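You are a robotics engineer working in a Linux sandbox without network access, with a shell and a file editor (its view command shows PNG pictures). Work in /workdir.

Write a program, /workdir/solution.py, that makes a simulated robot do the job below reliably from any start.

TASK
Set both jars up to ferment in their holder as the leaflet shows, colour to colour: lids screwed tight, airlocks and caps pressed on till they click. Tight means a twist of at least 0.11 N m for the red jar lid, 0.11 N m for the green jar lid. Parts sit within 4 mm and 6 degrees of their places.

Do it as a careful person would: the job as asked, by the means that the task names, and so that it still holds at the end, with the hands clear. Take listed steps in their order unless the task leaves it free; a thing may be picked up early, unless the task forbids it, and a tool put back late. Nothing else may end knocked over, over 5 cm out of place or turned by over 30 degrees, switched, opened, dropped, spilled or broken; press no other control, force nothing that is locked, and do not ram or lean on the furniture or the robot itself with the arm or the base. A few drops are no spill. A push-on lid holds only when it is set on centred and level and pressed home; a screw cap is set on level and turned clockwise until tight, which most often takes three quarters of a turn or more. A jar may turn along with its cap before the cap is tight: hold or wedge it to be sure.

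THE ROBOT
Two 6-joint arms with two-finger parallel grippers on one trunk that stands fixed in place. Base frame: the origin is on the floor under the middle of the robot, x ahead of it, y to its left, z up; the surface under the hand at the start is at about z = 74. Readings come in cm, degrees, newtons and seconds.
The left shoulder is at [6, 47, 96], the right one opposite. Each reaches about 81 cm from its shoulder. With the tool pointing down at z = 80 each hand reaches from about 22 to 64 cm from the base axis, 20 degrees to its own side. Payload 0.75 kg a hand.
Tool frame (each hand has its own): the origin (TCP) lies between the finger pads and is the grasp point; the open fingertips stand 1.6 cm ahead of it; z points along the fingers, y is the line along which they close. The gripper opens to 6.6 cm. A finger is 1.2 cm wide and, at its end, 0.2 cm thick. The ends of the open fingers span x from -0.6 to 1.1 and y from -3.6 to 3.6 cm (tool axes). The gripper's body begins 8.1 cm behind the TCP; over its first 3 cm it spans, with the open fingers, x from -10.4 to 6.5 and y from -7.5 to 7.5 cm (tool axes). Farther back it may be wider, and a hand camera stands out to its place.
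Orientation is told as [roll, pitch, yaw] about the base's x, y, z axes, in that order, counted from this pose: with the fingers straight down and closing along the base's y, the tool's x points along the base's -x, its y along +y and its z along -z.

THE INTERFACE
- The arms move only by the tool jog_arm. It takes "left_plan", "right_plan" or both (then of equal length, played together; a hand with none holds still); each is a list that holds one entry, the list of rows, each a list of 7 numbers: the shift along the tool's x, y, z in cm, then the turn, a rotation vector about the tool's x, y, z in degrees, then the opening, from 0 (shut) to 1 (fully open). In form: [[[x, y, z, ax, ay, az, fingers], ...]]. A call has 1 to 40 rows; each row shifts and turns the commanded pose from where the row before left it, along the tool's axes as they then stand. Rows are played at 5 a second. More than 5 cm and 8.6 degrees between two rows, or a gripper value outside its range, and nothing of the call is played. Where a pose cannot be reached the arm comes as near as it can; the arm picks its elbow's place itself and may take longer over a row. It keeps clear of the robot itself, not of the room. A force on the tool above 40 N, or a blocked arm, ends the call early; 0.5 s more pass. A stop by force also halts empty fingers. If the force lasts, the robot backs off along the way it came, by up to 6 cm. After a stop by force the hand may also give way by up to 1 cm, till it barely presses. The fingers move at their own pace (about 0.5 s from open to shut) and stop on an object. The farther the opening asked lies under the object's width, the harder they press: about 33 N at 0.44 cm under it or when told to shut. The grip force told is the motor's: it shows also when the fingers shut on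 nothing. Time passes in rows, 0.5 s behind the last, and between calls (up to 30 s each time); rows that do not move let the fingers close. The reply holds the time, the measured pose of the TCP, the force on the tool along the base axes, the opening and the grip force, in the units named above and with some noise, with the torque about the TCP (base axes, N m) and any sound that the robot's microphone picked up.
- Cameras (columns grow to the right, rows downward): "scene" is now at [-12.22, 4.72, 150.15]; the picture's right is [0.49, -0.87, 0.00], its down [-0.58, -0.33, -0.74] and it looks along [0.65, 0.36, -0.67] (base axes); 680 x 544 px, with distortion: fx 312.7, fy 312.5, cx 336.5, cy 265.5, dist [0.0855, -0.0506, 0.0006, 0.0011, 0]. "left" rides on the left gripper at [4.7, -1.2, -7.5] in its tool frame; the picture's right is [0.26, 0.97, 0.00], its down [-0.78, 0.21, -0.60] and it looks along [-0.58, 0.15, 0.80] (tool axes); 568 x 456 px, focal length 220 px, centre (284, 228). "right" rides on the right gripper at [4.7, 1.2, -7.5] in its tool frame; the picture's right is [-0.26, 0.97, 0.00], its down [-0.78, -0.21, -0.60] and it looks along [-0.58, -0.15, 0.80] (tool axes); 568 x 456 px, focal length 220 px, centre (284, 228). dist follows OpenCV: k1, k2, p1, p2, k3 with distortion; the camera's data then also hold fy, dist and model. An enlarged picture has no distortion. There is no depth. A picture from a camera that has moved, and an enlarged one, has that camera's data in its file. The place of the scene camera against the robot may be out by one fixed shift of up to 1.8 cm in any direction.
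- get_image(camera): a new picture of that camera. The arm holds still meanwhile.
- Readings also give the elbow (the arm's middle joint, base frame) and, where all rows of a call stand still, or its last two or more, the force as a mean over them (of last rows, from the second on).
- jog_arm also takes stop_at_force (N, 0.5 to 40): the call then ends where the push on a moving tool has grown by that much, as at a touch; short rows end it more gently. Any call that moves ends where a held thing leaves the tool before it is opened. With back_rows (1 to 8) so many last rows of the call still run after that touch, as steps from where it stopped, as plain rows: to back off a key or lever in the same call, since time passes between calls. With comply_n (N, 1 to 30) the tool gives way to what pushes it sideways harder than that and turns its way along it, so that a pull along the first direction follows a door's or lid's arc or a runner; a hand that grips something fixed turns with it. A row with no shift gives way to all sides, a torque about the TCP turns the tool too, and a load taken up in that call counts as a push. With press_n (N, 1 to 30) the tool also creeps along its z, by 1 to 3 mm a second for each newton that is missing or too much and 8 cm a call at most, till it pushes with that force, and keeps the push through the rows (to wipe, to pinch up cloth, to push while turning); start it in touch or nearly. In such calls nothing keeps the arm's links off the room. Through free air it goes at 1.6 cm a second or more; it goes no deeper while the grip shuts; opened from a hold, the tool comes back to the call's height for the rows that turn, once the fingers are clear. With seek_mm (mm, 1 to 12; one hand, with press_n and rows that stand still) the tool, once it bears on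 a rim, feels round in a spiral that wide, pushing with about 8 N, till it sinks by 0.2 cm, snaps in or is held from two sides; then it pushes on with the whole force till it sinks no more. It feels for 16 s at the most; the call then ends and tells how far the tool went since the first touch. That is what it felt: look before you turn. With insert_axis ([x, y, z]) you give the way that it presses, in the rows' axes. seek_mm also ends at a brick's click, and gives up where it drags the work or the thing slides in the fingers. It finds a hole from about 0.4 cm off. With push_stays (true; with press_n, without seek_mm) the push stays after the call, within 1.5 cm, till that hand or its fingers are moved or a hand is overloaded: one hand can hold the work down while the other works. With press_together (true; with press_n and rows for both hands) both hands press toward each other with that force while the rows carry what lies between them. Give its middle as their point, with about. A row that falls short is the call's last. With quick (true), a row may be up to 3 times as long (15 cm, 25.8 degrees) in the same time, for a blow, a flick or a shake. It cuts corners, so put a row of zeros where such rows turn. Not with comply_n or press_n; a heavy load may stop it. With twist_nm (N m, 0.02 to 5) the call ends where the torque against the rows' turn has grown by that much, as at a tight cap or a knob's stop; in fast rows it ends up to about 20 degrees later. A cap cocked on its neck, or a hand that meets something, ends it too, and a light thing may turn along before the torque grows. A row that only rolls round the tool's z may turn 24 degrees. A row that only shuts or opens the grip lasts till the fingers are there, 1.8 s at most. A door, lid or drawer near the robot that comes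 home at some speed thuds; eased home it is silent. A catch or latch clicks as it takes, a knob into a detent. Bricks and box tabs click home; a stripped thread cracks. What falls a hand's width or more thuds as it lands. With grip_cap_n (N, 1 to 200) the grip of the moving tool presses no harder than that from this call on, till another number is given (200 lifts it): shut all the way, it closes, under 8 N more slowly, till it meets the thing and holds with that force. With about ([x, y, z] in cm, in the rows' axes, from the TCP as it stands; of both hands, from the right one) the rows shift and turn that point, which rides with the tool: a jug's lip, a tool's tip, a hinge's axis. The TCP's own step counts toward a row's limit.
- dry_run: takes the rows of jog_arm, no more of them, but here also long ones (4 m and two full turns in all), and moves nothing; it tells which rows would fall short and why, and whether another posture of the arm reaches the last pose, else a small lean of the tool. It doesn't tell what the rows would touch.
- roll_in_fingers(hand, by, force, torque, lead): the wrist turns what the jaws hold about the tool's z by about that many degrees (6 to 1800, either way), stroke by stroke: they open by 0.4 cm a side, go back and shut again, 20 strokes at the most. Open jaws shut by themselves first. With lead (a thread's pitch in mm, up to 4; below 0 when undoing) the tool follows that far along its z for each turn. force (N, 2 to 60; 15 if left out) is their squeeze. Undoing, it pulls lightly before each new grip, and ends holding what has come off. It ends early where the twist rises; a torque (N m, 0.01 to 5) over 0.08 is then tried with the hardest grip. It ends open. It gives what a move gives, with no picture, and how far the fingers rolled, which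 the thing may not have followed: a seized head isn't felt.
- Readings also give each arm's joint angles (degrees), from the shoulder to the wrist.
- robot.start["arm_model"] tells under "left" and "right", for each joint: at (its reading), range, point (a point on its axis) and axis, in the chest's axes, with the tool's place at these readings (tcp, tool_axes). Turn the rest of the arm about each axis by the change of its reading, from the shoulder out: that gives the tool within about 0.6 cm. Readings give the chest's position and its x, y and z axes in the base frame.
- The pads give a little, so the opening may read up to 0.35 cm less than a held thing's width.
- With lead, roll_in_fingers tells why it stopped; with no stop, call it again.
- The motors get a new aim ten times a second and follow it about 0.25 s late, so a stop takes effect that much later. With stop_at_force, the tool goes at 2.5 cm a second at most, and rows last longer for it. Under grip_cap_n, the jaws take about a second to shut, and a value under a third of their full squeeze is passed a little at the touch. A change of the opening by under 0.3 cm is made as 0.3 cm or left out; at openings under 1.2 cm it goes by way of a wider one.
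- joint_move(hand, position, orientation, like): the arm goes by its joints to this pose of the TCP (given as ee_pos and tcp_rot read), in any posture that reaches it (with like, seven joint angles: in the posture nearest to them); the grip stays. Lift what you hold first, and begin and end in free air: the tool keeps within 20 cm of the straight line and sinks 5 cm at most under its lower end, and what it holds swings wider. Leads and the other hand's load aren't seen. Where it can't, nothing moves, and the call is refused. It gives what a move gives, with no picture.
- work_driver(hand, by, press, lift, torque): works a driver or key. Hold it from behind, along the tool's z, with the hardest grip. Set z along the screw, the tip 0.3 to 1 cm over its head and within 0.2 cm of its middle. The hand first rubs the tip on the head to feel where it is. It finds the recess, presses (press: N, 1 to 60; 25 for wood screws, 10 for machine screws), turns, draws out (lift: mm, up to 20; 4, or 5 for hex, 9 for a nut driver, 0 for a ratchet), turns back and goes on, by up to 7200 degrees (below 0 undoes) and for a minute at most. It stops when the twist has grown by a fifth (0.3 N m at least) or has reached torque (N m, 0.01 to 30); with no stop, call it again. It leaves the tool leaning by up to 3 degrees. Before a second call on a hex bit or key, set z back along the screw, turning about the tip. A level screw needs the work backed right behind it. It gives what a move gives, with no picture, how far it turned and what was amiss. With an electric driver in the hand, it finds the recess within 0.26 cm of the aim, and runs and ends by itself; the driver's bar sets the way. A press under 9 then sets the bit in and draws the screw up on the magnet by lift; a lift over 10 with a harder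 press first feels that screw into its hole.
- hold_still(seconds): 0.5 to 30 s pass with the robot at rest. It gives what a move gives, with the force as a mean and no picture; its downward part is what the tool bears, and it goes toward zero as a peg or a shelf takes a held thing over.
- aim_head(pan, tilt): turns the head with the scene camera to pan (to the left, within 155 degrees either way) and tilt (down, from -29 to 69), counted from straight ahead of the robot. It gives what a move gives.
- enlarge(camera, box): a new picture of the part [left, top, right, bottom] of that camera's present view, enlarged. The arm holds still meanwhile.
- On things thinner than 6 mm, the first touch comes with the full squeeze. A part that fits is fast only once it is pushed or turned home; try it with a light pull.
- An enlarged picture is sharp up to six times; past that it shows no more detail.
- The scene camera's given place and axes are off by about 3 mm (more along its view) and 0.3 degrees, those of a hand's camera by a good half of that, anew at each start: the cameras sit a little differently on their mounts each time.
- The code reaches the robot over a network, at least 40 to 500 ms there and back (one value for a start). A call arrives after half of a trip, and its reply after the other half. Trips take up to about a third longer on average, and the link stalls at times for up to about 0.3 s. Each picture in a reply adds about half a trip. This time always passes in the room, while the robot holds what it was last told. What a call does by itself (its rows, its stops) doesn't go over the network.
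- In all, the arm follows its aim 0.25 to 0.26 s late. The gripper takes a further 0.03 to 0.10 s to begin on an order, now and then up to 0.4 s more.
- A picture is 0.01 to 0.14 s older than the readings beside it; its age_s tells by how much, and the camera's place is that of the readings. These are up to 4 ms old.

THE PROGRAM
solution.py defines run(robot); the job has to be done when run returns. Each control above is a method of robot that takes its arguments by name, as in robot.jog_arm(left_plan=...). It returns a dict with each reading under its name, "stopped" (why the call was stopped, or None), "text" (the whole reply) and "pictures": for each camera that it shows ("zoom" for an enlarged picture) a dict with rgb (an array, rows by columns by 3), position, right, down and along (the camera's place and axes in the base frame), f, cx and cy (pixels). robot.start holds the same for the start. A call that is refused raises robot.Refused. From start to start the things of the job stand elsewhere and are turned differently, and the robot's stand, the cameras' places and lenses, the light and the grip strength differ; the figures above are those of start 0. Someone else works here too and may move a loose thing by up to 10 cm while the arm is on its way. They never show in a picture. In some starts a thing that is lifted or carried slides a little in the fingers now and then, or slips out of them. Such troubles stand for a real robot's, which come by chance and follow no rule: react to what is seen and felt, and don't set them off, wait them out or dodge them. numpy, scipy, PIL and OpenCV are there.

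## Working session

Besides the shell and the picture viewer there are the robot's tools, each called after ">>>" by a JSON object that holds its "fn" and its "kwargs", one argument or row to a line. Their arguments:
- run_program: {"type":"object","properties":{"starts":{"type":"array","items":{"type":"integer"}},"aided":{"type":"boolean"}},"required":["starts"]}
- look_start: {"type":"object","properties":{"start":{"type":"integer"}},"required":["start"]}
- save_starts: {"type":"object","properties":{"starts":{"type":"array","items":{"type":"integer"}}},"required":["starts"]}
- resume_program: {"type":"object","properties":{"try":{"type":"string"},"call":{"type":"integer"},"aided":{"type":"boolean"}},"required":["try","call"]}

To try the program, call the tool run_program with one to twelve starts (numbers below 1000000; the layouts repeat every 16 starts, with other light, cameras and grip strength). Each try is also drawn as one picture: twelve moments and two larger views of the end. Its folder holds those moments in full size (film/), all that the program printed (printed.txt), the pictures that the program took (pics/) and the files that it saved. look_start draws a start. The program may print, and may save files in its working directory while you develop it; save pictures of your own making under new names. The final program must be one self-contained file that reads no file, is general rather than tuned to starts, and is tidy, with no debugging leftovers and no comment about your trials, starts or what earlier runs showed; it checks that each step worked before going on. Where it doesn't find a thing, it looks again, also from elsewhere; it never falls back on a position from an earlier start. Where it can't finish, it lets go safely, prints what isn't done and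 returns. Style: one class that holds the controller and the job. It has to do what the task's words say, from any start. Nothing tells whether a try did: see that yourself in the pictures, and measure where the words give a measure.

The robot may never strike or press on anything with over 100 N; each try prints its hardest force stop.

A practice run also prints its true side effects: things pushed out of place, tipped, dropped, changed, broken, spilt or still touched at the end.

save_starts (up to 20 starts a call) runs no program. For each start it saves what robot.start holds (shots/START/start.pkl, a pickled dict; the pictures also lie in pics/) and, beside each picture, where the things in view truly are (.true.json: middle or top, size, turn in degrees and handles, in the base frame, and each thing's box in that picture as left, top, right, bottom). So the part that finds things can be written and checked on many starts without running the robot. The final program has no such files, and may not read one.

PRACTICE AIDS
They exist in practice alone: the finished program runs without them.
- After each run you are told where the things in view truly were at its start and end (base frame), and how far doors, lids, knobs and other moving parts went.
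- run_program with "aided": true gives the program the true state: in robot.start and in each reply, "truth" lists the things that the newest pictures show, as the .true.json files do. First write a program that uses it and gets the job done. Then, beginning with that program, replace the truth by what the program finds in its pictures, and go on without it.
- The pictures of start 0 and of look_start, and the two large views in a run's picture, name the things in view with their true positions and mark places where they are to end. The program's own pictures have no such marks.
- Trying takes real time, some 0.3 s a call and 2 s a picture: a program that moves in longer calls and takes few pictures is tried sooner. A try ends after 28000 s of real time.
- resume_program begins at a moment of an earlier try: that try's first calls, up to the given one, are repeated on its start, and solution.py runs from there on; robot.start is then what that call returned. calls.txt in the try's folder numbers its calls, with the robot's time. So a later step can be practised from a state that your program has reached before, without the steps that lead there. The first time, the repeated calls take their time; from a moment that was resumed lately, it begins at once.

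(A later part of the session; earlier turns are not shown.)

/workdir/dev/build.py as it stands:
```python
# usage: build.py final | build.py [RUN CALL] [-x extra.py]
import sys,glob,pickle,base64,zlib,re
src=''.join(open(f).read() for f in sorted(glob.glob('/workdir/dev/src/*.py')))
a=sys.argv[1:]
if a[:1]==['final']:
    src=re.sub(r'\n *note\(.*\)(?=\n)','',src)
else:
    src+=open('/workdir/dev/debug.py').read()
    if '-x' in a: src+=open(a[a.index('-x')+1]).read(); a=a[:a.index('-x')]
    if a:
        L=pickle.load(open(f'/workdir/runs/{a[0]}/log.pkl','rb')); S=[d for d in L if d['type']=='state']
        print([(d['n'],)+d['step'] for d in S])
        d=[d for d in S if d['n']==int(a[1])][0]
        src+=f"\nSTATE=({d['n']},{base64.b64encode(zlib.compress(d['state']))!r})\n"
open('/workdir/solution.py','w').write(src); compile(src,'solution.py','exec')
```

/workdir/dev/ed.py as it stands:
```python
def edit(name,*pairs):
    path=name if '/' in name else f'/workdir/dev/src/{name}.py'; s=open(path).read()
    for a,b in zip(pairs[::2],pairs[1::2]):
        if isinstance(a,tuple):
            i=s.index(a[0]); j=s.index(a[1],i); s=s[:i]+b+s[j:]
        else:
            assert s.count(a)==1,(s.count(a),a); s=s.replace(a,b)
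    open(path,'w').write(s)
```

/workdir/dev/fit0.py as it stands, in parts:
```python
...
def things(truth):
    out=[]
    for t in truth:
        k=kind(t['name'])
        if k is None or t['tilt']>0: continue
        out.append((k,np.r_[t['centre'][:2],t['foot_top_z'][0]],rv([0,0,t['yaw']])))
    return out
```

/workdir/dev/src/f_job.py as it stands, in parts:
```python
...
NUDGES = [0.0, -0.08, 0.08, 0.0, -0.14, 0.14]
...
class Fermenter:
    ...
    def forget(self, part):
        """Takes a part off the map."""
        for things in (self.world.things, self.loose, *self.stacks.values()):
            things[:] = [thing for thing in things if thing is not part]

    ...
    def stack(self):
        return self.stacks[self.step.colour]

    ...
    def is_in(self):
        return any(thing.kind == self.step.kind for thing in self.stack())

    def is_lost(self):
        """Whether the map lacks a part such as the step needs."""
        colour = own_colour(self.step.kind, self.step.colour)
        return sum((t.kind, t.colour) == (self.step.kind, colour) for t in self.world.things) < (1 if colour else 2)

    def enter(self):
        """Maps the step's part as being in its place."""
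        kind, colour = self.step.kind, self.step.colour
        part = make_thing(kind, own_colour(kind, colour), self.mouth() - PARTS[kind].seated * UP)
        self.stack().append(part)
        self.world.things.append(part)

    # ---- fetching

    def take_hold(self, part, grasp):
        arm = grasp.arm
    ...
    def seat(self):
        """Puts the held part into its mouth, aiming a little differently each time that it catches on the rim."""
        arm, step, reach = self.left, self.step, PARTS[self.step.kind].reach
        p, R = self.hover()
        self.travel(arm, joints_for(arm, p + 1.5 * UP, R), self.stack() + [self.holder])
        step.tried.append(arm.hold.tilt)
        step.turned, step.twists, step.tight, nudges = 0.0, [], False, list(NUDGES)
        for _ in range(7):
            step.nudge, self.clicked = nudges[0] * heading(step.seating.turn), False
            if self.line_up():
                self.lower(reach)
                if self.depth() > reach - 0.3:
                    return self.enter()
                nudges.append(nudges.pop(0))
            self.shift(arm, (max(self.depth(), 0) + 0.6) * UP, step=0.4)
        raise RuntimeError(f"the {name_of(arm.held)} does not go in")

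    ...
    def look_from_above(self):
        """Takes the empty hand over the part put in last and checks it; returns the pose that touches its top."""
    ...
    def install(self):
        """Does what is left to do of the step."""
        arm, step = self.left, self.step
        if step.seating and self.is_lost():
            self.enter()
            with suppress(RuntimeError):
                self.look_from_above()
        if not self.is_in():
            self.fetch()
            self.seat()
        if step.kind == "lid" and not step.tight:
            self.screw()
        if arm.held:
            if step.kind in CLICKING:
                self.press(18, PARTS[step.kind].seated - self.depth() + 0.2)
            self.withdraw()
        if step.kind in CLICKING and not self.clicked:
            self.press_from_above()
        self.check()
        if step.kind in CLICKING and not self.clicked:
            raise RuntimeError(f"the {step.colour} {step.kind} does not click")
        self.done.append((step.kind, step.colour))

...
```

```bash
cd /workdir/dev && cat > /tmp/e1.py <<'EOF'
from ed import edit
edit('f_job.py',
'''        if step.seating and self.is_lost():
            self.enter()
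            with suppress(RuntimeError):
                self.look_from_above()
''','''        if step.seating and not self.is_in() and self.is_lost():
            self.enter()
            try:
                self.look_from_above()
            except RuntimeError:
                self.forget(part)
'''.replace("self.enter()","part = self.enter()"),
'''        self.stack().append(part)
        self.world.things.append(part)

    # ---- fetching''','''        self.stack().append(part)
        self.world.things.append(part)
        self.step.turned, self.step.twists, self.step.tight = 0.0, [], False
        return part

    # ---- fetching''',
'''        step.turned, step.twists, step.tight, nudges = 0.0, [], False, list(NUDGES)
''','''        nudges = list(NUDGES)
''')
EOF
PYTHONPATH=. python3 /tmp/e1.py && python3 build.py && cd .. && python3 -c "import solution"
```

```text
Traceback (most recent call last):
  File "/tmp/e1.py", line 2, in <module>
    edit('f_job.py',
    ~~~~^^^^^^^^^^^^
  File "/workdir/dev/ed.py", line 2, in edit
    path=name if '/' in name else f'/workdir/dev/src/{name}.py'; s=open(path).read()
                                                                   ~~~~^^^^^^
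FileNotFoundError: [Errno 2] No such file or directory: '/workdir/dev/src/f_job.py.py'
```

>>> {"fn": "run_program", "kwargs": {
  "starts": [1,3,4,6],
  "aided": true
}}

```text
start 1: the program ran to its end; ended at 1820 s after 994 calls; force stops 0; side effects: none; picture: runs/035_start1/film.png
truly, at the start (base frame, cm): jar holder middle [55.6, 6.2, 75.5], turned 3.0 degrees; beet jar middle [60.5, 46.4, 79.7], turned -37.0 degrees; glass weight middle [64.1, 33.9, 75.4], turned 110.0 degrees; airlock float middle [53.7, 15.5, 75.6], turned 106.0 degrees; bean jar middle [43.4, 38.8, 79.7], turned 8.0 degrees; glass weight middle [45.1, 16.3, 75.4], turned 154.0 degrees; airlock float middle [40.1, -16.4, 75.6], turned -61.0 degrees; red jar lid middle [45.2, 27.7, 75.4], turned 169.0 degrees; red airlock middle [34.2, 14.7, 75.6], turned 159.0 degrees; red airlock cap middle [56.0, -16.4, 74.6], turned -140.0 degrees; green jar lid middle [62.1, 22.2, 75.4], turned -3.0 degrees; green airlock middle [56.8, -4.6, 75.6], turned -96.0 degrees; green airlock cap middle [47.5, -6.9, 74.6], turned -36.0 degrees; drying block middle [63.0, -7.5, 75.0], turned -90.0 degrees
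truly, at the end (base frame, cm): jar holder middle [55.4, 6.6, 75.5], turned 3.0 degrees; beet jar middle [49.9, 6.4, 80.5], turned -174.0 degrees; glass weight middle [61.0, 6.8, 84.4], turned -2.0 degrees; airlock float middle [61.0, 6.7, 90.8], turned 160.0 degrees; bean jar middle [61.0, 6.9, 80.5], turned -72.0 degrees; glass weight middle [49.9, 6.3, 84.4], turned 81.0 degrees; airlock float middle [50.0, 6.3, 90.8], turned -53.0 degrees; red jar lid middle [49.9, 6.4, 86.5], turned -80.0 degrees; red airlock middle [49.9, 6.4, 89.8], turned 116.0 degrees; red airlock cap middle [49.9, 6.4, 93.1], turned -132.0 degrees; green jar lid middle [61.0, 6.9, 86.5], turned 64.0 degrees; green airlock middle [61.0, 6.9, 89.8], turned 132.0 degrees; green airlock cap middle [61.0, 6.9, 93.1], turned -32.0 degrees; hub nut middle [41.5, 58.0, 74.8], turned 0.0 degrees; lock peg middle [41.5, 66.0, 76.1], turned -90.0 degrees; square slider middle [51.0, 56.5, 75.5], turned -96.0 degrees
Trouble: the left arm was stopped: stopped in row 7 (left hand): the arm was blocked; the commanded pose is now the measured one
Trouble: the left arm was stopped: stopped in row 10 (left hand): the arm was blocked; the commanded pose is now the measured one
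Both jars are set up.

start 3: the program ran to its end; ended at 1376 s after 783 calls; force stops 0; side effects: none; picture: runs/035_start3/film.png
truly, at the start (base frame, cm): jar holder middle [46.3, 7.7, 75.5], turned 155.0 degrees; beet jar middle [53.0, 26.8, 79.7], turned 33.0 degrees; glass weight middle [24.3, 24.0, 75.4], turned -150.0 degrees; airlock float middle [33.8, -14.7, 75.6], turned -175.0 degrees; bean jar middle [69.8, 39.4, 79.7], turned -128.0 degrees; glass weight middle [43.2, 24.0, 75.4], turned 113.0 degrees; airlock float middle [46.5, -12.7, 75.6], turned 167.0 degrees; red jar lid middle [33.9, 23.3, 75.4], turned 134.0 degrees; red airlock middle [44.0, -18.5, 75.6], turned 166.0 degrees; red airlock cap middle [27.7, 0.4, 74.6], turned -36.0 degrees; green jar lid middle [35.5, 38.9, 75.4], turned 33.0 degrees; green airlock middle [33.1, -20.8, 75.6], turned 142.0 degrees; green airlock cap middle [38.7, -6.0, 74.6], turned 46.0 degrees; drying block middle [53.0, -12.5, 75.0], turned -90.0 degrees
truly, at the end (base frame, cm): jar holder middle [46.2, 7.9, 75.5], turned 154.0 degrees; beet jar middle [51.2, 5.6, 80.5], turned -173.0 degrees; glass weight middle [41.1, 10.4, 84.4], turned -174.0 degrees; airlock float middle [51.1, 5.6, 90.8], turned -154.0 degrees; bean jar middle [41.2, 10.4, 80.5], turned 90.0 degrees; glass weight middle [51.1, 5.5, 84.4], turned -56.0 degrees; red jar lid middle [51.2, 5.6, 86.5], turned -178.0 degrees; red airlock middle [51.2, 5.6, 89.8], turned 106.0 degrees; red airlock cap middle [51.2, 5.6, 93.1], turned 34.0 degrees; green jar lid middle [41.2, 10.4, 86.5], turned 168.0 degrees; green airlock middle [41.2, 10.4, 89.8], turned -177.0 degrees; green airlock cap middle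 [41.2, 10.4, 93.1], turned 57.0 degrees; lock peg middle [31.5, 61.0, 76.1], turned -90.0 degrees; hub nut middle [31.5, 53.0, 74.8], turned 0.0 degrees; square slider middle [41.0, 51.5, 75.5], turned -96.0 degrees; square slider middle [41.0, 59.5, 75.5], turned -86.0 degrees
Both jars are set up.

start 4: the program ran to its end; ended at 1638 s after 933 calls; force stops 0; side effects: none; picture: runs/035_start4/film.png
truly, at the start (base frame, cm): jar holder middle [50.9, 6.3, 75.5], turned -74.0 degrees; beet jar middle [38.2, 6.8, 79.7], turned 83.0 degrees; glass weight middle [29.4, 38.5, 75.4], turned -151.0 degrees; airlock float middle [26.9, 18.7, 75.6], turned 32.0 degrees; bean jar middle [55.4, 36.2, 79.7], turned 138.0 degrees; glass weight middle [37.4, 15.2, 75.4], turned -15.0 degrees; airlock float middle [33.5, -26.0, 75.6], turned 170.0 degrees; red jar lid middle [27.7, 6.1, 75.4], turned -130.0 degrees; red airlock middle [44.0, -3.4, 75.6], turned -85.0 degrees; red airlock cap middle [27.1, -4.4, 74.6], turned -97.0 degrees; green jar lid middle [43.2, 32.2, 75.4], turned -118.0 degrees; green airlock middle [35.6, -12.7, 75.6], turned 27.0 degrees; green airlock cap middle [44.8, -9.6, 74.6], turned 47.0 degrees; drying block middle [53.0, -17.5, 75.0], turned -90.0 degrees; square slider middle [41.0, 46.5, 75.5], turned -96.0 degrees
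truly, at the end (base frame, cm): jar holder middle [51.0, 6.3, 75.5], turned -74.0 degrees; beet jar middle [49.4, 11.6, 80.5], turned 83.0 degrees; glass weight middle [49.4, 11.7, 84.4], turned 83.0 degrees; airlock float middle [52.4, 0.9, 90.8], turned 143.0 degrees; bean jar middle [52.4, 1.0, 80.5], turned -55.0 degrees; glass weight middle [52.3, 0.9, 84.4], turned -127.0 degrees; airlock float middle [49.4, 11.6, 90.8], turned -74.0 degrees; red jar lid middle [49.4, 11.6, 86.5], turned 104.0 degrees; red airlock middle [49.4, 11.6, 89.8], turned 81.0 degrees; red airlock cap middle [49.4, 11.6, 93.1], turned -54.0 degrees; green jar lid middle [52.4, 1.0, 86.5], turned -51.0 degrees; green airlock middle [52.4, 1.0, 89.8], turned 137.0 degrees; green airlock cap middle [52.4, 1.0, 93.1], turned 58.0 degrees; lock peg middle [31.5, 56.0, 76.1], turned -90.0 degrees; hub nut middle [31.5, 48.0, 74.8], turned 0.0 degrees; square slider middle [41.0, 54.5, 75.5], turned -86.0 degrees
Both jars are set up.

start 6: the program ran to its end; ended at 1670 s after 841 calls; force stops 0; side effects: none; picture: runs/035_start6/film.png
truly, at the start (base frame, cm): jar holder middle [45.6, 7.6, 75.5], turned 96.0 degrees; beet jar middle [41.9, 29.3, 79.7], turned -156.0 degrees; glass weight middle [29.2, 1.8, 75.4], turned -146.0 degrees; airlock float middle [33.6, 21.6, 75.6], turned -173.0 degrees; bean jar middle [55.9, 40.7, 79.7], turned 161.0 degrees; glass weight middle [41.3, 41.7, 75.4], turned -45.0 degrees; airlock float middle [35.0, -16.2, 75.6], turned -97.0 degrees; red jar lid middle [28.4, 29.6, 75.4], turned -167.0 degrees; red airlock middle [24.9, 19.7, 75.6], turned -63.0 degrees; red airlock cap middle [27.4, -8.8, 74.6], turned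 -89.0 degrees; green jar lid middle [27.9, 42.9, 75.4], turned 113.0 degrees; green airlock middle [22.9, -20.5, 75.6], turned 67.0 degrees; green airlock cap middle [26.4, 9.3, 74.6], turned -47.0 degrees; drying block middle [48.0, -12.5, 75.0], turned -90.0 degrees; square slider middle [36.0, 51.5, 75.5], turned -96.0 degrees; spinner lid middle [48.0, 55.0, 75.2], turned -65.0 degrees
truly, at the end (base frame, cm): jar holder middle [45.4, 7.7, 75.5], turned 96.0 degrees; beet jar middle [45.9, 2.3, 80.5], turned 113.0 degrees; glass weight middle [45.8, 2.3, 84.4], turned 145.0 degrees; airlock float middle [45.9, 2.3, 90.8], turned -94.0 degrees; bean jar middle [44.8, 13.2, 80.5], turned 17.0 degrees; glass weight middle [44.7, 13.1, 84.4], turned -119.0 degrees; airlock float middle [35.0, -16.2, 75.6], turned -97.0 degrees; red jar lid middle [45.9, 2.3, 86.5], turned -9.0 degrees; red airlock middle [45.9, 2.3, 89.8], turned 131.0 degrees; red airlock cap middle [45.9, 2.3, 93.1], turned -39.0 degrees; green jar lid middle [44.8, 13.2, 86.5], turned -110.0 degrees; green airlock middle [22.9, -20.5, 75.6], turned 67.0 degrees; green airlock cap middle [26.4, 9.3, 74.6], turned -47.0 degrees; lock peg middle [26.5, 61.0, 76.1], turned -90.0 degrees; hub nut middle [26.5, 53.0, 74.8], turned 0.0 degrees; square slider middle [36.0, 51.5, 75.5], turned -96.0 degrees
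Trouble: the red airlock is not where it was
Trouble: the right hand's camera does not see what the head saw
Trouble: the right hand's camera does not see what the head saw
Trouble: the right hand's camera does not see what the head saw
Trouble: the right hand's camera does not see what the head saw
Trouble: the right hand's camera does not see what the head saw
Trouble: the right hand's camera does not see what the head saw
Not done: airlock (green), float (green), cap (green)
```

```bash
cd /workdir/dev && sed -i "s/edit('f_job.py'/edit('f_job'/" /tmp/e1.py && PYTHONPATH=. python3 /tmp/e1.py && cat steps.py | head -40 && python3 steps.py 035_start1 035_start3 035_start4 035_start6
```

```text
# usage: steps.py RUN... -> one-line outline of the steps
import sys,re
for run in sys.argv[1:]:
    o=run+': '; k=0
    for l in open(f'/workdir/runs/{run}/trace.txt'):
        m=re.match(r'\s*\[(\d+)\] (?:t\d+ cpu\d+ )?(.*)',l)
        if not m: continue
        n,s=m[1],m[2].strip()
        if s.startswith('install'): o+=f' | {n} '+s[8:].replace(' green','G').replace(' red','R')
        elif s.startswith('tilt'): o+=' t'+s.split()[1]
        elif s.startswith('line_up'): o+=' L'
        elif s.startswith('TROUBLE'): o+=f' !{n}({s[8:].replace("the ","")[:32]})'
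        elif s.startswith(('ferry','scout','calibrate r','press_from')): o+=f' {s.split()[0][:5]}'
    print(o)
035_start1:  | 37 jarG t40 L L L L L !125(left arm was stopped: stopped in) !127(left arm was stopped: stopped in) | 145 jarG t35 L | 191 jarR t25 L L | 256 weightG t40 L | 307 weightR t25 L | 350 lidG t40 L L | 451 lidR t25 L L | 543 airlockG ferry calib t55 L | 626 airlockR t70 L | 664 floatG t40 L | 699 floatR t45 L | 740 capG t40 L L L L L L L | 915 capR ferry t25 L L
035_start3:  | 36 jarR t25 L | 85 jarG t25 L | 131 weightR t25 L L | 191 weightG t25 L | 233 lidR t25 L | 307 lidG t25 L | 380 airlockR ferry calib t60 L L | 490 airlockG ferry t65 L | 547 floatR t30 L L | 613 floatG t45 L | 662 capR t25 L L | 739 capG t25 L
035_start4:  | 36 jarG t35 L | 87 jarR t25 L | 130 weightG t35 L L L L L | 243 weightR t25 L | 286 lidG t35 L L | 388 lidR t25 L | 472 airlockG ferry calib t60 L | 551 airlockR t55 L L | 617 floatG t40 L L L L L L | 749 floatR ferry t25 L | 808 capG t40 L L L | 891 capR t25 L
035_start6:  | 36 jarR t25 L | 79 jarG t25 L | 127 weightR t25 L L L | 214 weightG t25 L | 256 lidR t25 L L L | 364 lidG t25 L | 436 airlockR ferry !440(red airlock is not where it was) | 449 airlockR t60 L | 494 airlockG ferry calib !519(right hand's camera does not see) | 528 airlockG ferry calib !552(right hand's camera does not see) | 561 airlockG ferry calib !585(right hand's camera does not see) | 594 airlockG ferry calib !618(right hand's camera does not see) | 627 airlockG ferry calib !651(right hand's camera does not see) | 660 airlockG ferry calib !684(right hand's camera does not see) | 693 floatR t30 L | 741 capR t25 L L L L
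```

```bash
cd /workdir/dev && cat debug.py && cat src/e_calib.py && cat tr.py
```

```text
# ---- development only
import pickle, time, traceback, base64, zlib
np.set_printoptions(precision=2, suppress=True, linewidth=200)
LOG = []
STATE = None
TRACE = open('trace.txt', 'w')
def trace(*a): print(*a, file=TRACE, flush=True)


class Spy:
    def __init__(s, robot, n=0):
        s.r, s.start, s.Refused, s.n, s.pic, s.truth = robot, robot.start, robot.Refused, n, -1, robot.start.get('truth')
        s.t = robot.start.get('time_s', 0)

    def __getattr__(s, name):
        def call(**k):
            s.n += 1
            r = getattr(s.r, name)(**k)
            s.t = r.get('time_s', s.t)
            if r.get('pictures'): s.pic += 1
            if r.get('truth'): s.truth = r['truth']
            odd = [x for x in r['text'].split('\n') if x.strip() and ('out of reach' in x or not x.startswith(('time', 'left', 'right', 'chest', 'head ', 'truth')))]
            if name in ('jog_arm', 'hold_still', 'joint_move') and odd: trace(f'   [{s.n}]', odd)
            LOG.append(dict(type='call', n=s.n, name=name, args=k, reply={a: b for a, b in r.items() if a not in ('pictures', 'text')}, odd=odd))
            return r
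        return call


def snap(t): return Record(**{k: np.copy(v) if isinstance(v, np.ndarray) else v for k, v in vars(t).items()})


_fit = fit
def fit(view, things, spread, pivot, yaw=0.0, tries=(1200, 600, 600)):
    r = _fit(view, things, spread, pivot, yaw, tries)
    if hasattr(view, 'q'):
        LOG.append(dict(type='fit', n=SPY.n, pic=SPY.pic, cam={k: getattr(view, k) for k in ('eye', 'axes', 'f', 'centre', 'size', 'q')}, gains=view.gains,
                        hidden=np.packbits(view.hidden), things=[snap(t) for t in things], spread=spread, pivot=pivot, yaw=yaw, tries=tries,
                        out=[snap(t) for t in r.things], quality=r.quality, truth=SPY.truth))
        trace(f"   [{SPY.n}] fit {things[0].kind}x{len(things)} q{r.quality:.2f} shift {r.shift} turn {rotvec(r.turn).round(1)}")
    return r


_make_view = make_view
def make_view(camera, rgb, gains):
    v = _make_view(camera, rgb, gains); v.gains = gains
    return v


def note(*a): trace(f'   [{SPY.n}]', *a)


def traced(name):
    inner = getattr(Fermenter, name)
    def outer(self, *a, **k):
        if name == 'install':
            a2 = (self.step.kind, self.step.colour)
            if not self.step.seating: LOG.append(dict(type='state', n=SPY.n, step=a2, state=pickle.dumps({x: y for x, y in vars(self).items() if x not in ('robot', 'reading')})))
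        trace(f"[{SPY.n}] t{SPY.t:.0f} cpu{time.process_time():.0f} {name}", *[x if isinstance(x, str) else getattr(x, 'name', getattr(x, 'kind', '')) for x in (a2 if name == 'install' else a)])
        try:
            return inner(self, *a, **k)
        finally:
            if name == 'calibrate': trace('   errors', a[0].errors, 'gains', a[0].gains, 'bias', a[0].bias.ravel())
    setattr(Fermenter, name, outer)


for _n in ('survey', 'calibrate', 'install', 'pick', 'ferry', 'line_up', 'check', 'take_stock', 'free_hands', 'screw', 'press', 'press_from_above', 'put_down', 'scout', 'clear_ahead'):
    if hasattr(Fermenter, _n): traced(_n)


def run(robot):
    global SPY
    SPY = Spy(robot, STATE[0] if STATE else 0)
    try:
        if STATE:
            job = Fermenter(SPY); vars(job).update(pickle.loads(zlib.decompress(base64.b64decode(STATE[1])))); job.robot = SPY
            job.reading = robot.start if 'left_ee_pos' in robot.start else robot.hold_still(seconds=0.5)
            SPY.n += 'left_ee_pos' not in robot.start
        else:
            job = Fermenter(SPY)
        job.run()
        SPY.hold_still(seconds=0.5); SPY.get_image(camera='scene')
        LOG.append(dict(type='end', arms=job.arms, world=job.world))
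    except Exception:
        traceback.print_exc(file=__import__('sys').stdout)
    finally:
        LOG.append(dict(type='pics', count=SPY.pic + 1))
        pickle.dump(LOG, open('log.pkl', 'wb'))
# ---------------------------------------------------------------- the arms' own errors

# N m for each degree that a joint is held off its command.
STIFFNESS = np.radians([43, 265, 227, 10.4, 37, 10.4])
# How far off the joints' zeros, the arm's stand, and the hand camera's place and aim are likely to be.
ERROR_SIZES = np.array([1, 1, 1, 3, 3, 3] + [1.0] * 3 + [0.18] * 3 + [0.2] * 3)


def lag(arm, q, way):
    """How far friction leaves the joints from their command when they last went this way (0: at rest)."""
    bare, (shoulder, elbow) = loads(arm.name, q, 0.0)[0], loads(arm.name, q, weight_of(arm.held))
    rising = np.array([-0.12, 0.07 * bare - 0.22, -0.08, -0.24, -0.17, -0.2]) + arm.bias[0]
    falling = np.array([0.12, 0.26 * shoulder + 0.64, 0.3 * elbow - 0.15, 0.12, 0.28, 0.2]) + arm.bias[1]
    return (rising + falling) / 2 + way * (rising - falling) / 2


def yielding(arm, q, push):
    """How far the command has to lie beyond q for the tool to push down with this force."""
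    return -push * np.degrees(forward(arm.name, q)[2][2]) / 100 / STIFFNESS


def step_to(arm, q):
    """The shift and turn, in the tool's axes, from the arm's command to these joints."""
    (p0, R0), (p1, R1, _) = arm.command, forward(arm.name, q)
    return np.r_[(p1 - p0) @ R0, rotvec(R0.T @ R1)]


def viewpoints(arm, world, centres, count):
    """Joint angles, as unlike each other as may be, from which the hand camera sees many of the centres."""
    poses = []
    for centre in centres:
        for tilt, offset in ((5, 0), (10, -50), (10, 50), (28, -35), (28, 35), (42, 0), (42, -25), (42, 25)):
            R = tool_axes(bearing(centre - SHOULDER[arm.name]) + offset, tilt)
            q = joints_for(arm, centre * [1, 1, 0] + TABLE * UP - R @ [3, 0, 18 / np.cos(np.radians(tilt))], R)
            if joint_margin(q) > 6 and q[2] < 135 and abs(q[3]) < 100 and clearance(arm, world, q, FULL_OPENING) > 4:
                camera = hand_camera(arm, q)
                local = (centres - camera.eye) @ R
                seen = in_frame(camera, centres, 30) & (local[:, 0] > -0.45 * local[:, 2]) & (local[:, 2] < 40)
                poses.append((seen.sum(), q))
    poses = [q for seen, q in sorted(poses, key=lambda pose: -pose[0])[:len(poses) * 2 // 3]]
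    chosen = poses[:1]
    while len(chosen) < min(count, len(poses)):
        chosen.append(max(poses, key=lambda q: min(np.linalg.norm((q - c) * [2, 2, 2, 1, 1, 1]) for c in chosen)))
    return chosen[:1] + sorted(chosen[1:], key=lambda q: q[5])


def solve_errors(arm):
    """The errors of the arm that explain best where its camera has seen points of the map."""
    def misfit(scaled):
        trial = Record(**{**vars(arm), "errors": scaled * ERROR_SIZES})
        return np.concatenate([(project(hand_camera(trial, q), points) - pixels).ravel() / np.sqrt(len(points))
                               for q, points, pixels in arm.sightings] + [scaled / 2])

    return least_squares(misfit, arm.errors / ERROR_SIZES, loss="soft_l1", max_nfev=12).x * ERROR_SIZES


def frame_round(camera, points):
    """The box of the picture, in its own proportions, that holds the points."""
    pixels = np.clip(project(camera, points), 0, camera.size)
    size = camera.size * np.clip((np.ptp(pixels, axis=0) / camera.size).max(), 1 / 6, 1)
    corner = np.clip((pixels.min(0) + pixels.max(0) - size) / 2, 0, camera.size - size)
    return [int(round(value)) for value in (*corner, *(corner + size))]


def surroundings(thing, margin):
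    return np.vstack([circle(radius(thing) + margin, z, 12)[0] for z in (-margin, height(thing) + margin)]) @ thing.R.T + thing.p


# usage: tr.py RUN [lo hi] [all]  -> condensed trace (only last of a row of creep/sink lines)
import sys,re
a=sys.argv; lo,hi=(int(a[2]),int(a[3])) if len(a)>3 else (0,10**6)
L=[l.rstrip() for l in open(f'/workdir/runs/{a[1]}/trace.txt')]
n=0
for l,nx in zip(L,L[1:]+['']):
    m=re.match(r'\s*\[(\d+)\]',l); n=int(m[1]) if m else n
    if not lo<=n<=hi: continue
    if 'all' not in a and any(k in l and k in nx for k in('  creep','  sink')): continue
    print(re.sub(r'\s+',' ',l).replace('[ ','[').replace(' ]',']').replace('turn [-0. 0. 0.]','').replace('x1 ',' ')[:190])
```

```bash
cd /workdir/dev && python3 tr.py 035_start6 494 520; python3 tr.py 035_start6 0 36 | grep -v later; for r in 1 3 4; do grep -A12 "calibrate right" ../runs/035_start$r/trace.txt | cut -c1-150 | grep -E "fit|errors"; echo; done
```

```text
 [494] fit airlock q0.82 shift [-0.11 -0.05 0.03] turn [0.2 0.7 -0.]
[494] t926 cpu60 install airlock green
[494] t926 cpu73 ferry airlock
[494] t926 cpu73 pick airlock
[495] t948 cpu73 calibrate right
 [498] fit holderx10 q0.44 shift [-0.43 0.36 0.39] turn [1.6 1. -4.1]
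 [501] fit holderx9 q0.38 shift [1.05 -0.79 1.8] turn [2.1 6. 2.3]
 [504] fit capx9 q0.54 shift [-0.45 1.63 0.85] turn [-1.3 3.4 -1.5]
 [507] fit holderx5 q0.50 shift [-0.41 -0.8 0.03] turn [1.4 -1.7 -1.6]
 [510] fit holderx9 q0.44 shift [-0.21 -0.6 -0.27] turn [1.9 -2.6 -2.9]
 [513] fit holderx13 q0.52 shift [-0.27 -0.81 -0.09] turn [1. -1.5 -2.4]
 [516] fit holderx10 q0.38 shift [-0.9 0.06 0.03] turn [0.1 -0.6 -0.6]
 [519] fit airlockx9 q0.74 shift [-0.28 -0.38 -0.53] turn [0.7 -0.5 -0.3]
 errors [0. 0. 0. 0. 0. 0. 0. 0. 0. 0. 0. 0. 0. 0. 0.] gains [1.14 1.16 1.17] bias [-0.03 0.08 0.07 0.01 0.06 0. -0.03 -0.07 -0.3 0.13 0.02 0.06]
 [519] TROUBLE the right hand's camera does not see what the head saw
[519] t1006 cpu81 free_hands
[519] t1006 cpu81 take_stock
[519] t1006 cpu81 survey
[2] t2 cpu1 take_stock
[2] t2 cpu1 survey
 [12] loose ['red jar', 'green jar', 'red lid', 'green lid', 'red airlock', 'green airlock', 'weight', 'weight', 'red cap', 'green cap', 'float', 'float']
[12] t15 cpu7 calibrate left
 [15] fit holderx10 q0.84 shift [-0.4 0.24 0.07] turn [-1.8 -0.8 -0.6]
 [18] fit holderx6 q0.73 shift [0.44 -0.43 -0.63] turn [0.5 1.5 -0.8]
 [21] fit holderx7 q0.90 shift [0.21 0.17 0.16] turn [-0.8 0.4 0.2]
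 [24] fit airlockx3 q0.91 shift [0.13 0.18 0.07] turn [0.1 -0.1 0.4]
 [27] fit holderx10 q0.81 shift [-0.02 0.13 0.23] turn [0. 0.2 0.1]
 [30] fit airlockx4 q0.85 shift [0.22 -0.14 0.01] turn [0.1 0.1 0.1]
 [33] fit holderx9 q0.80 shift [0.21 0.04 0.1] turn [-0. 0.5 0.]
 [36] fit jarx4 q0.77 shift [0.37 0.26 -0.12] turn [0.1 0.7 -0.1]
 errors [1.37 0.54 -0.14 2.14 0.81 -2.46 0.02 -0.48 0.37 -0.01 -0.25 -0.09 -0.12 -0.13 0.03] gains [1.07 1.12 1.19] bias [0.04 0.18 0.07 -0.05 0.29 0.03 -0.03 0.03 -0.41 0.04 -0.06 0.06]
[36] t94 cpu13 clear_ahead
[36] t94 cpu19 install jar red
 [36] tilt 25 cost 0.4
[36] t94 cpu20 pick jar
   [547] fit holderx12 q0.68 shift [ 1.35  0.95 -0.02] turn [ 1.  -1.3  2.4]
   [550] fit holderx8 q0.63 shift [0.05 0.19 0.15] turn [-0.4 -0.  -0.2]
   [553] fit holderx13 q0.63 shift [-0.12 -0.07 -0.01] turn [0.1 0.1 0.2]
   [556] fit holderx9 q0.77 shift [ 0.12  0.06 -0.11] turn [-0.2  0.  -0.1]

   [384] fit holderx9 q0.58 shift [-0.65  0.98 -0.08] turn [-2.7 -3.   4.7]
   [387] fit airlockx9 q0.73 shift [-0.08 -0.43 -0.12] turn [0.3 0.3 0.2]
   [390] fit holderx10 q0.57 shift [ 0.12  0.28 -0.32] turn [-0.4 -0.2 -0.2]
   [393] fit holderx8 q0.57 shift [-0.36  0.48  0.36] turn [-1.3 -0.3 -0.8]
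   [396] fit holderx7 q0.46 shift [-0.33  0.15  0.12] turn [-0.6 -0.3 -0.4]
   [399] fit holderx14 q0.65 shift [-0.18 -0.25  0.02] turn [ 0.1 -0.4 -0.3]
   [402] fit airlockx11 q0.82 shift [-0.15  0.01 -0.11] turn [-0.  -0.3 -0.2]
   [405] fit airlockx8 q0.79 shift [ 0.09 -0.17 -0.18] turn [ 0.5 -0.2  0.1]
   errors [-0.94 -0.25  0.12 -1.67  1.35 -3.84 -0.1  -0.09 -0.14 -0.08 -0.32  0.02 -0.12  0.12  0.04] gains [1.   1.02 1.04] bias [-0.02 -0.1   0.05  
   [409] fit airlockx1 q0.91 shift [ 0.17 -0.17 -0.23] turn [-0.  -0.   0.1]

   [476] fit holderx10 q0.60 shift [ 1.07  0.82 -0.43] turn [-0.3 -0.6  1.2]
   [479] fit holderx11 q0.60 shift [ 0.07 -0.37 -0.1 ] turn [ 0.4 -0.1 -0.5]
   [482] fit airlockx6 q0.75 shift [ 0.12 -0.03  0.28] turn [-0.3  0.6  0.5]
   [485] fit holderx10 q0.73 shift [ 0.02 -0.24 -0.06] turn [ 0.3  0.1 -0.2]
   [488] fit holderx7 q0.58 shift [-0.09  0.17 -0.08] turn [ 0.  -0.6  0.1]
   [491] fit holderx11 q0.62 shift [-0.29 -0.48  0.14] turn [-0.2 -0.5  0.2]
   [494] fit holderx8 q0.55 shift [ 0.06  0.12 -0.15] turn [ 0.1 -0.3  0.3]
   [497] fit holderx9 q0.72 shift [-0.31 -0.43 -0.31] turn [ 0.6 -1.   0. ]
   errors [-0.22  0.11  0.1   0.57  0.76 -1.51 -0.89  0.03  0.02  0.29 -0.15 -0.62 -0.14 -0.02  0.03] gains [1.13 1.16 1.22] bias [-0.    0.14  0.08  
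   [501] fit airlockx1 q0.78 shift [ 0.03  0.02 -0.03] turn [ 0.  -0.   0.4]
```

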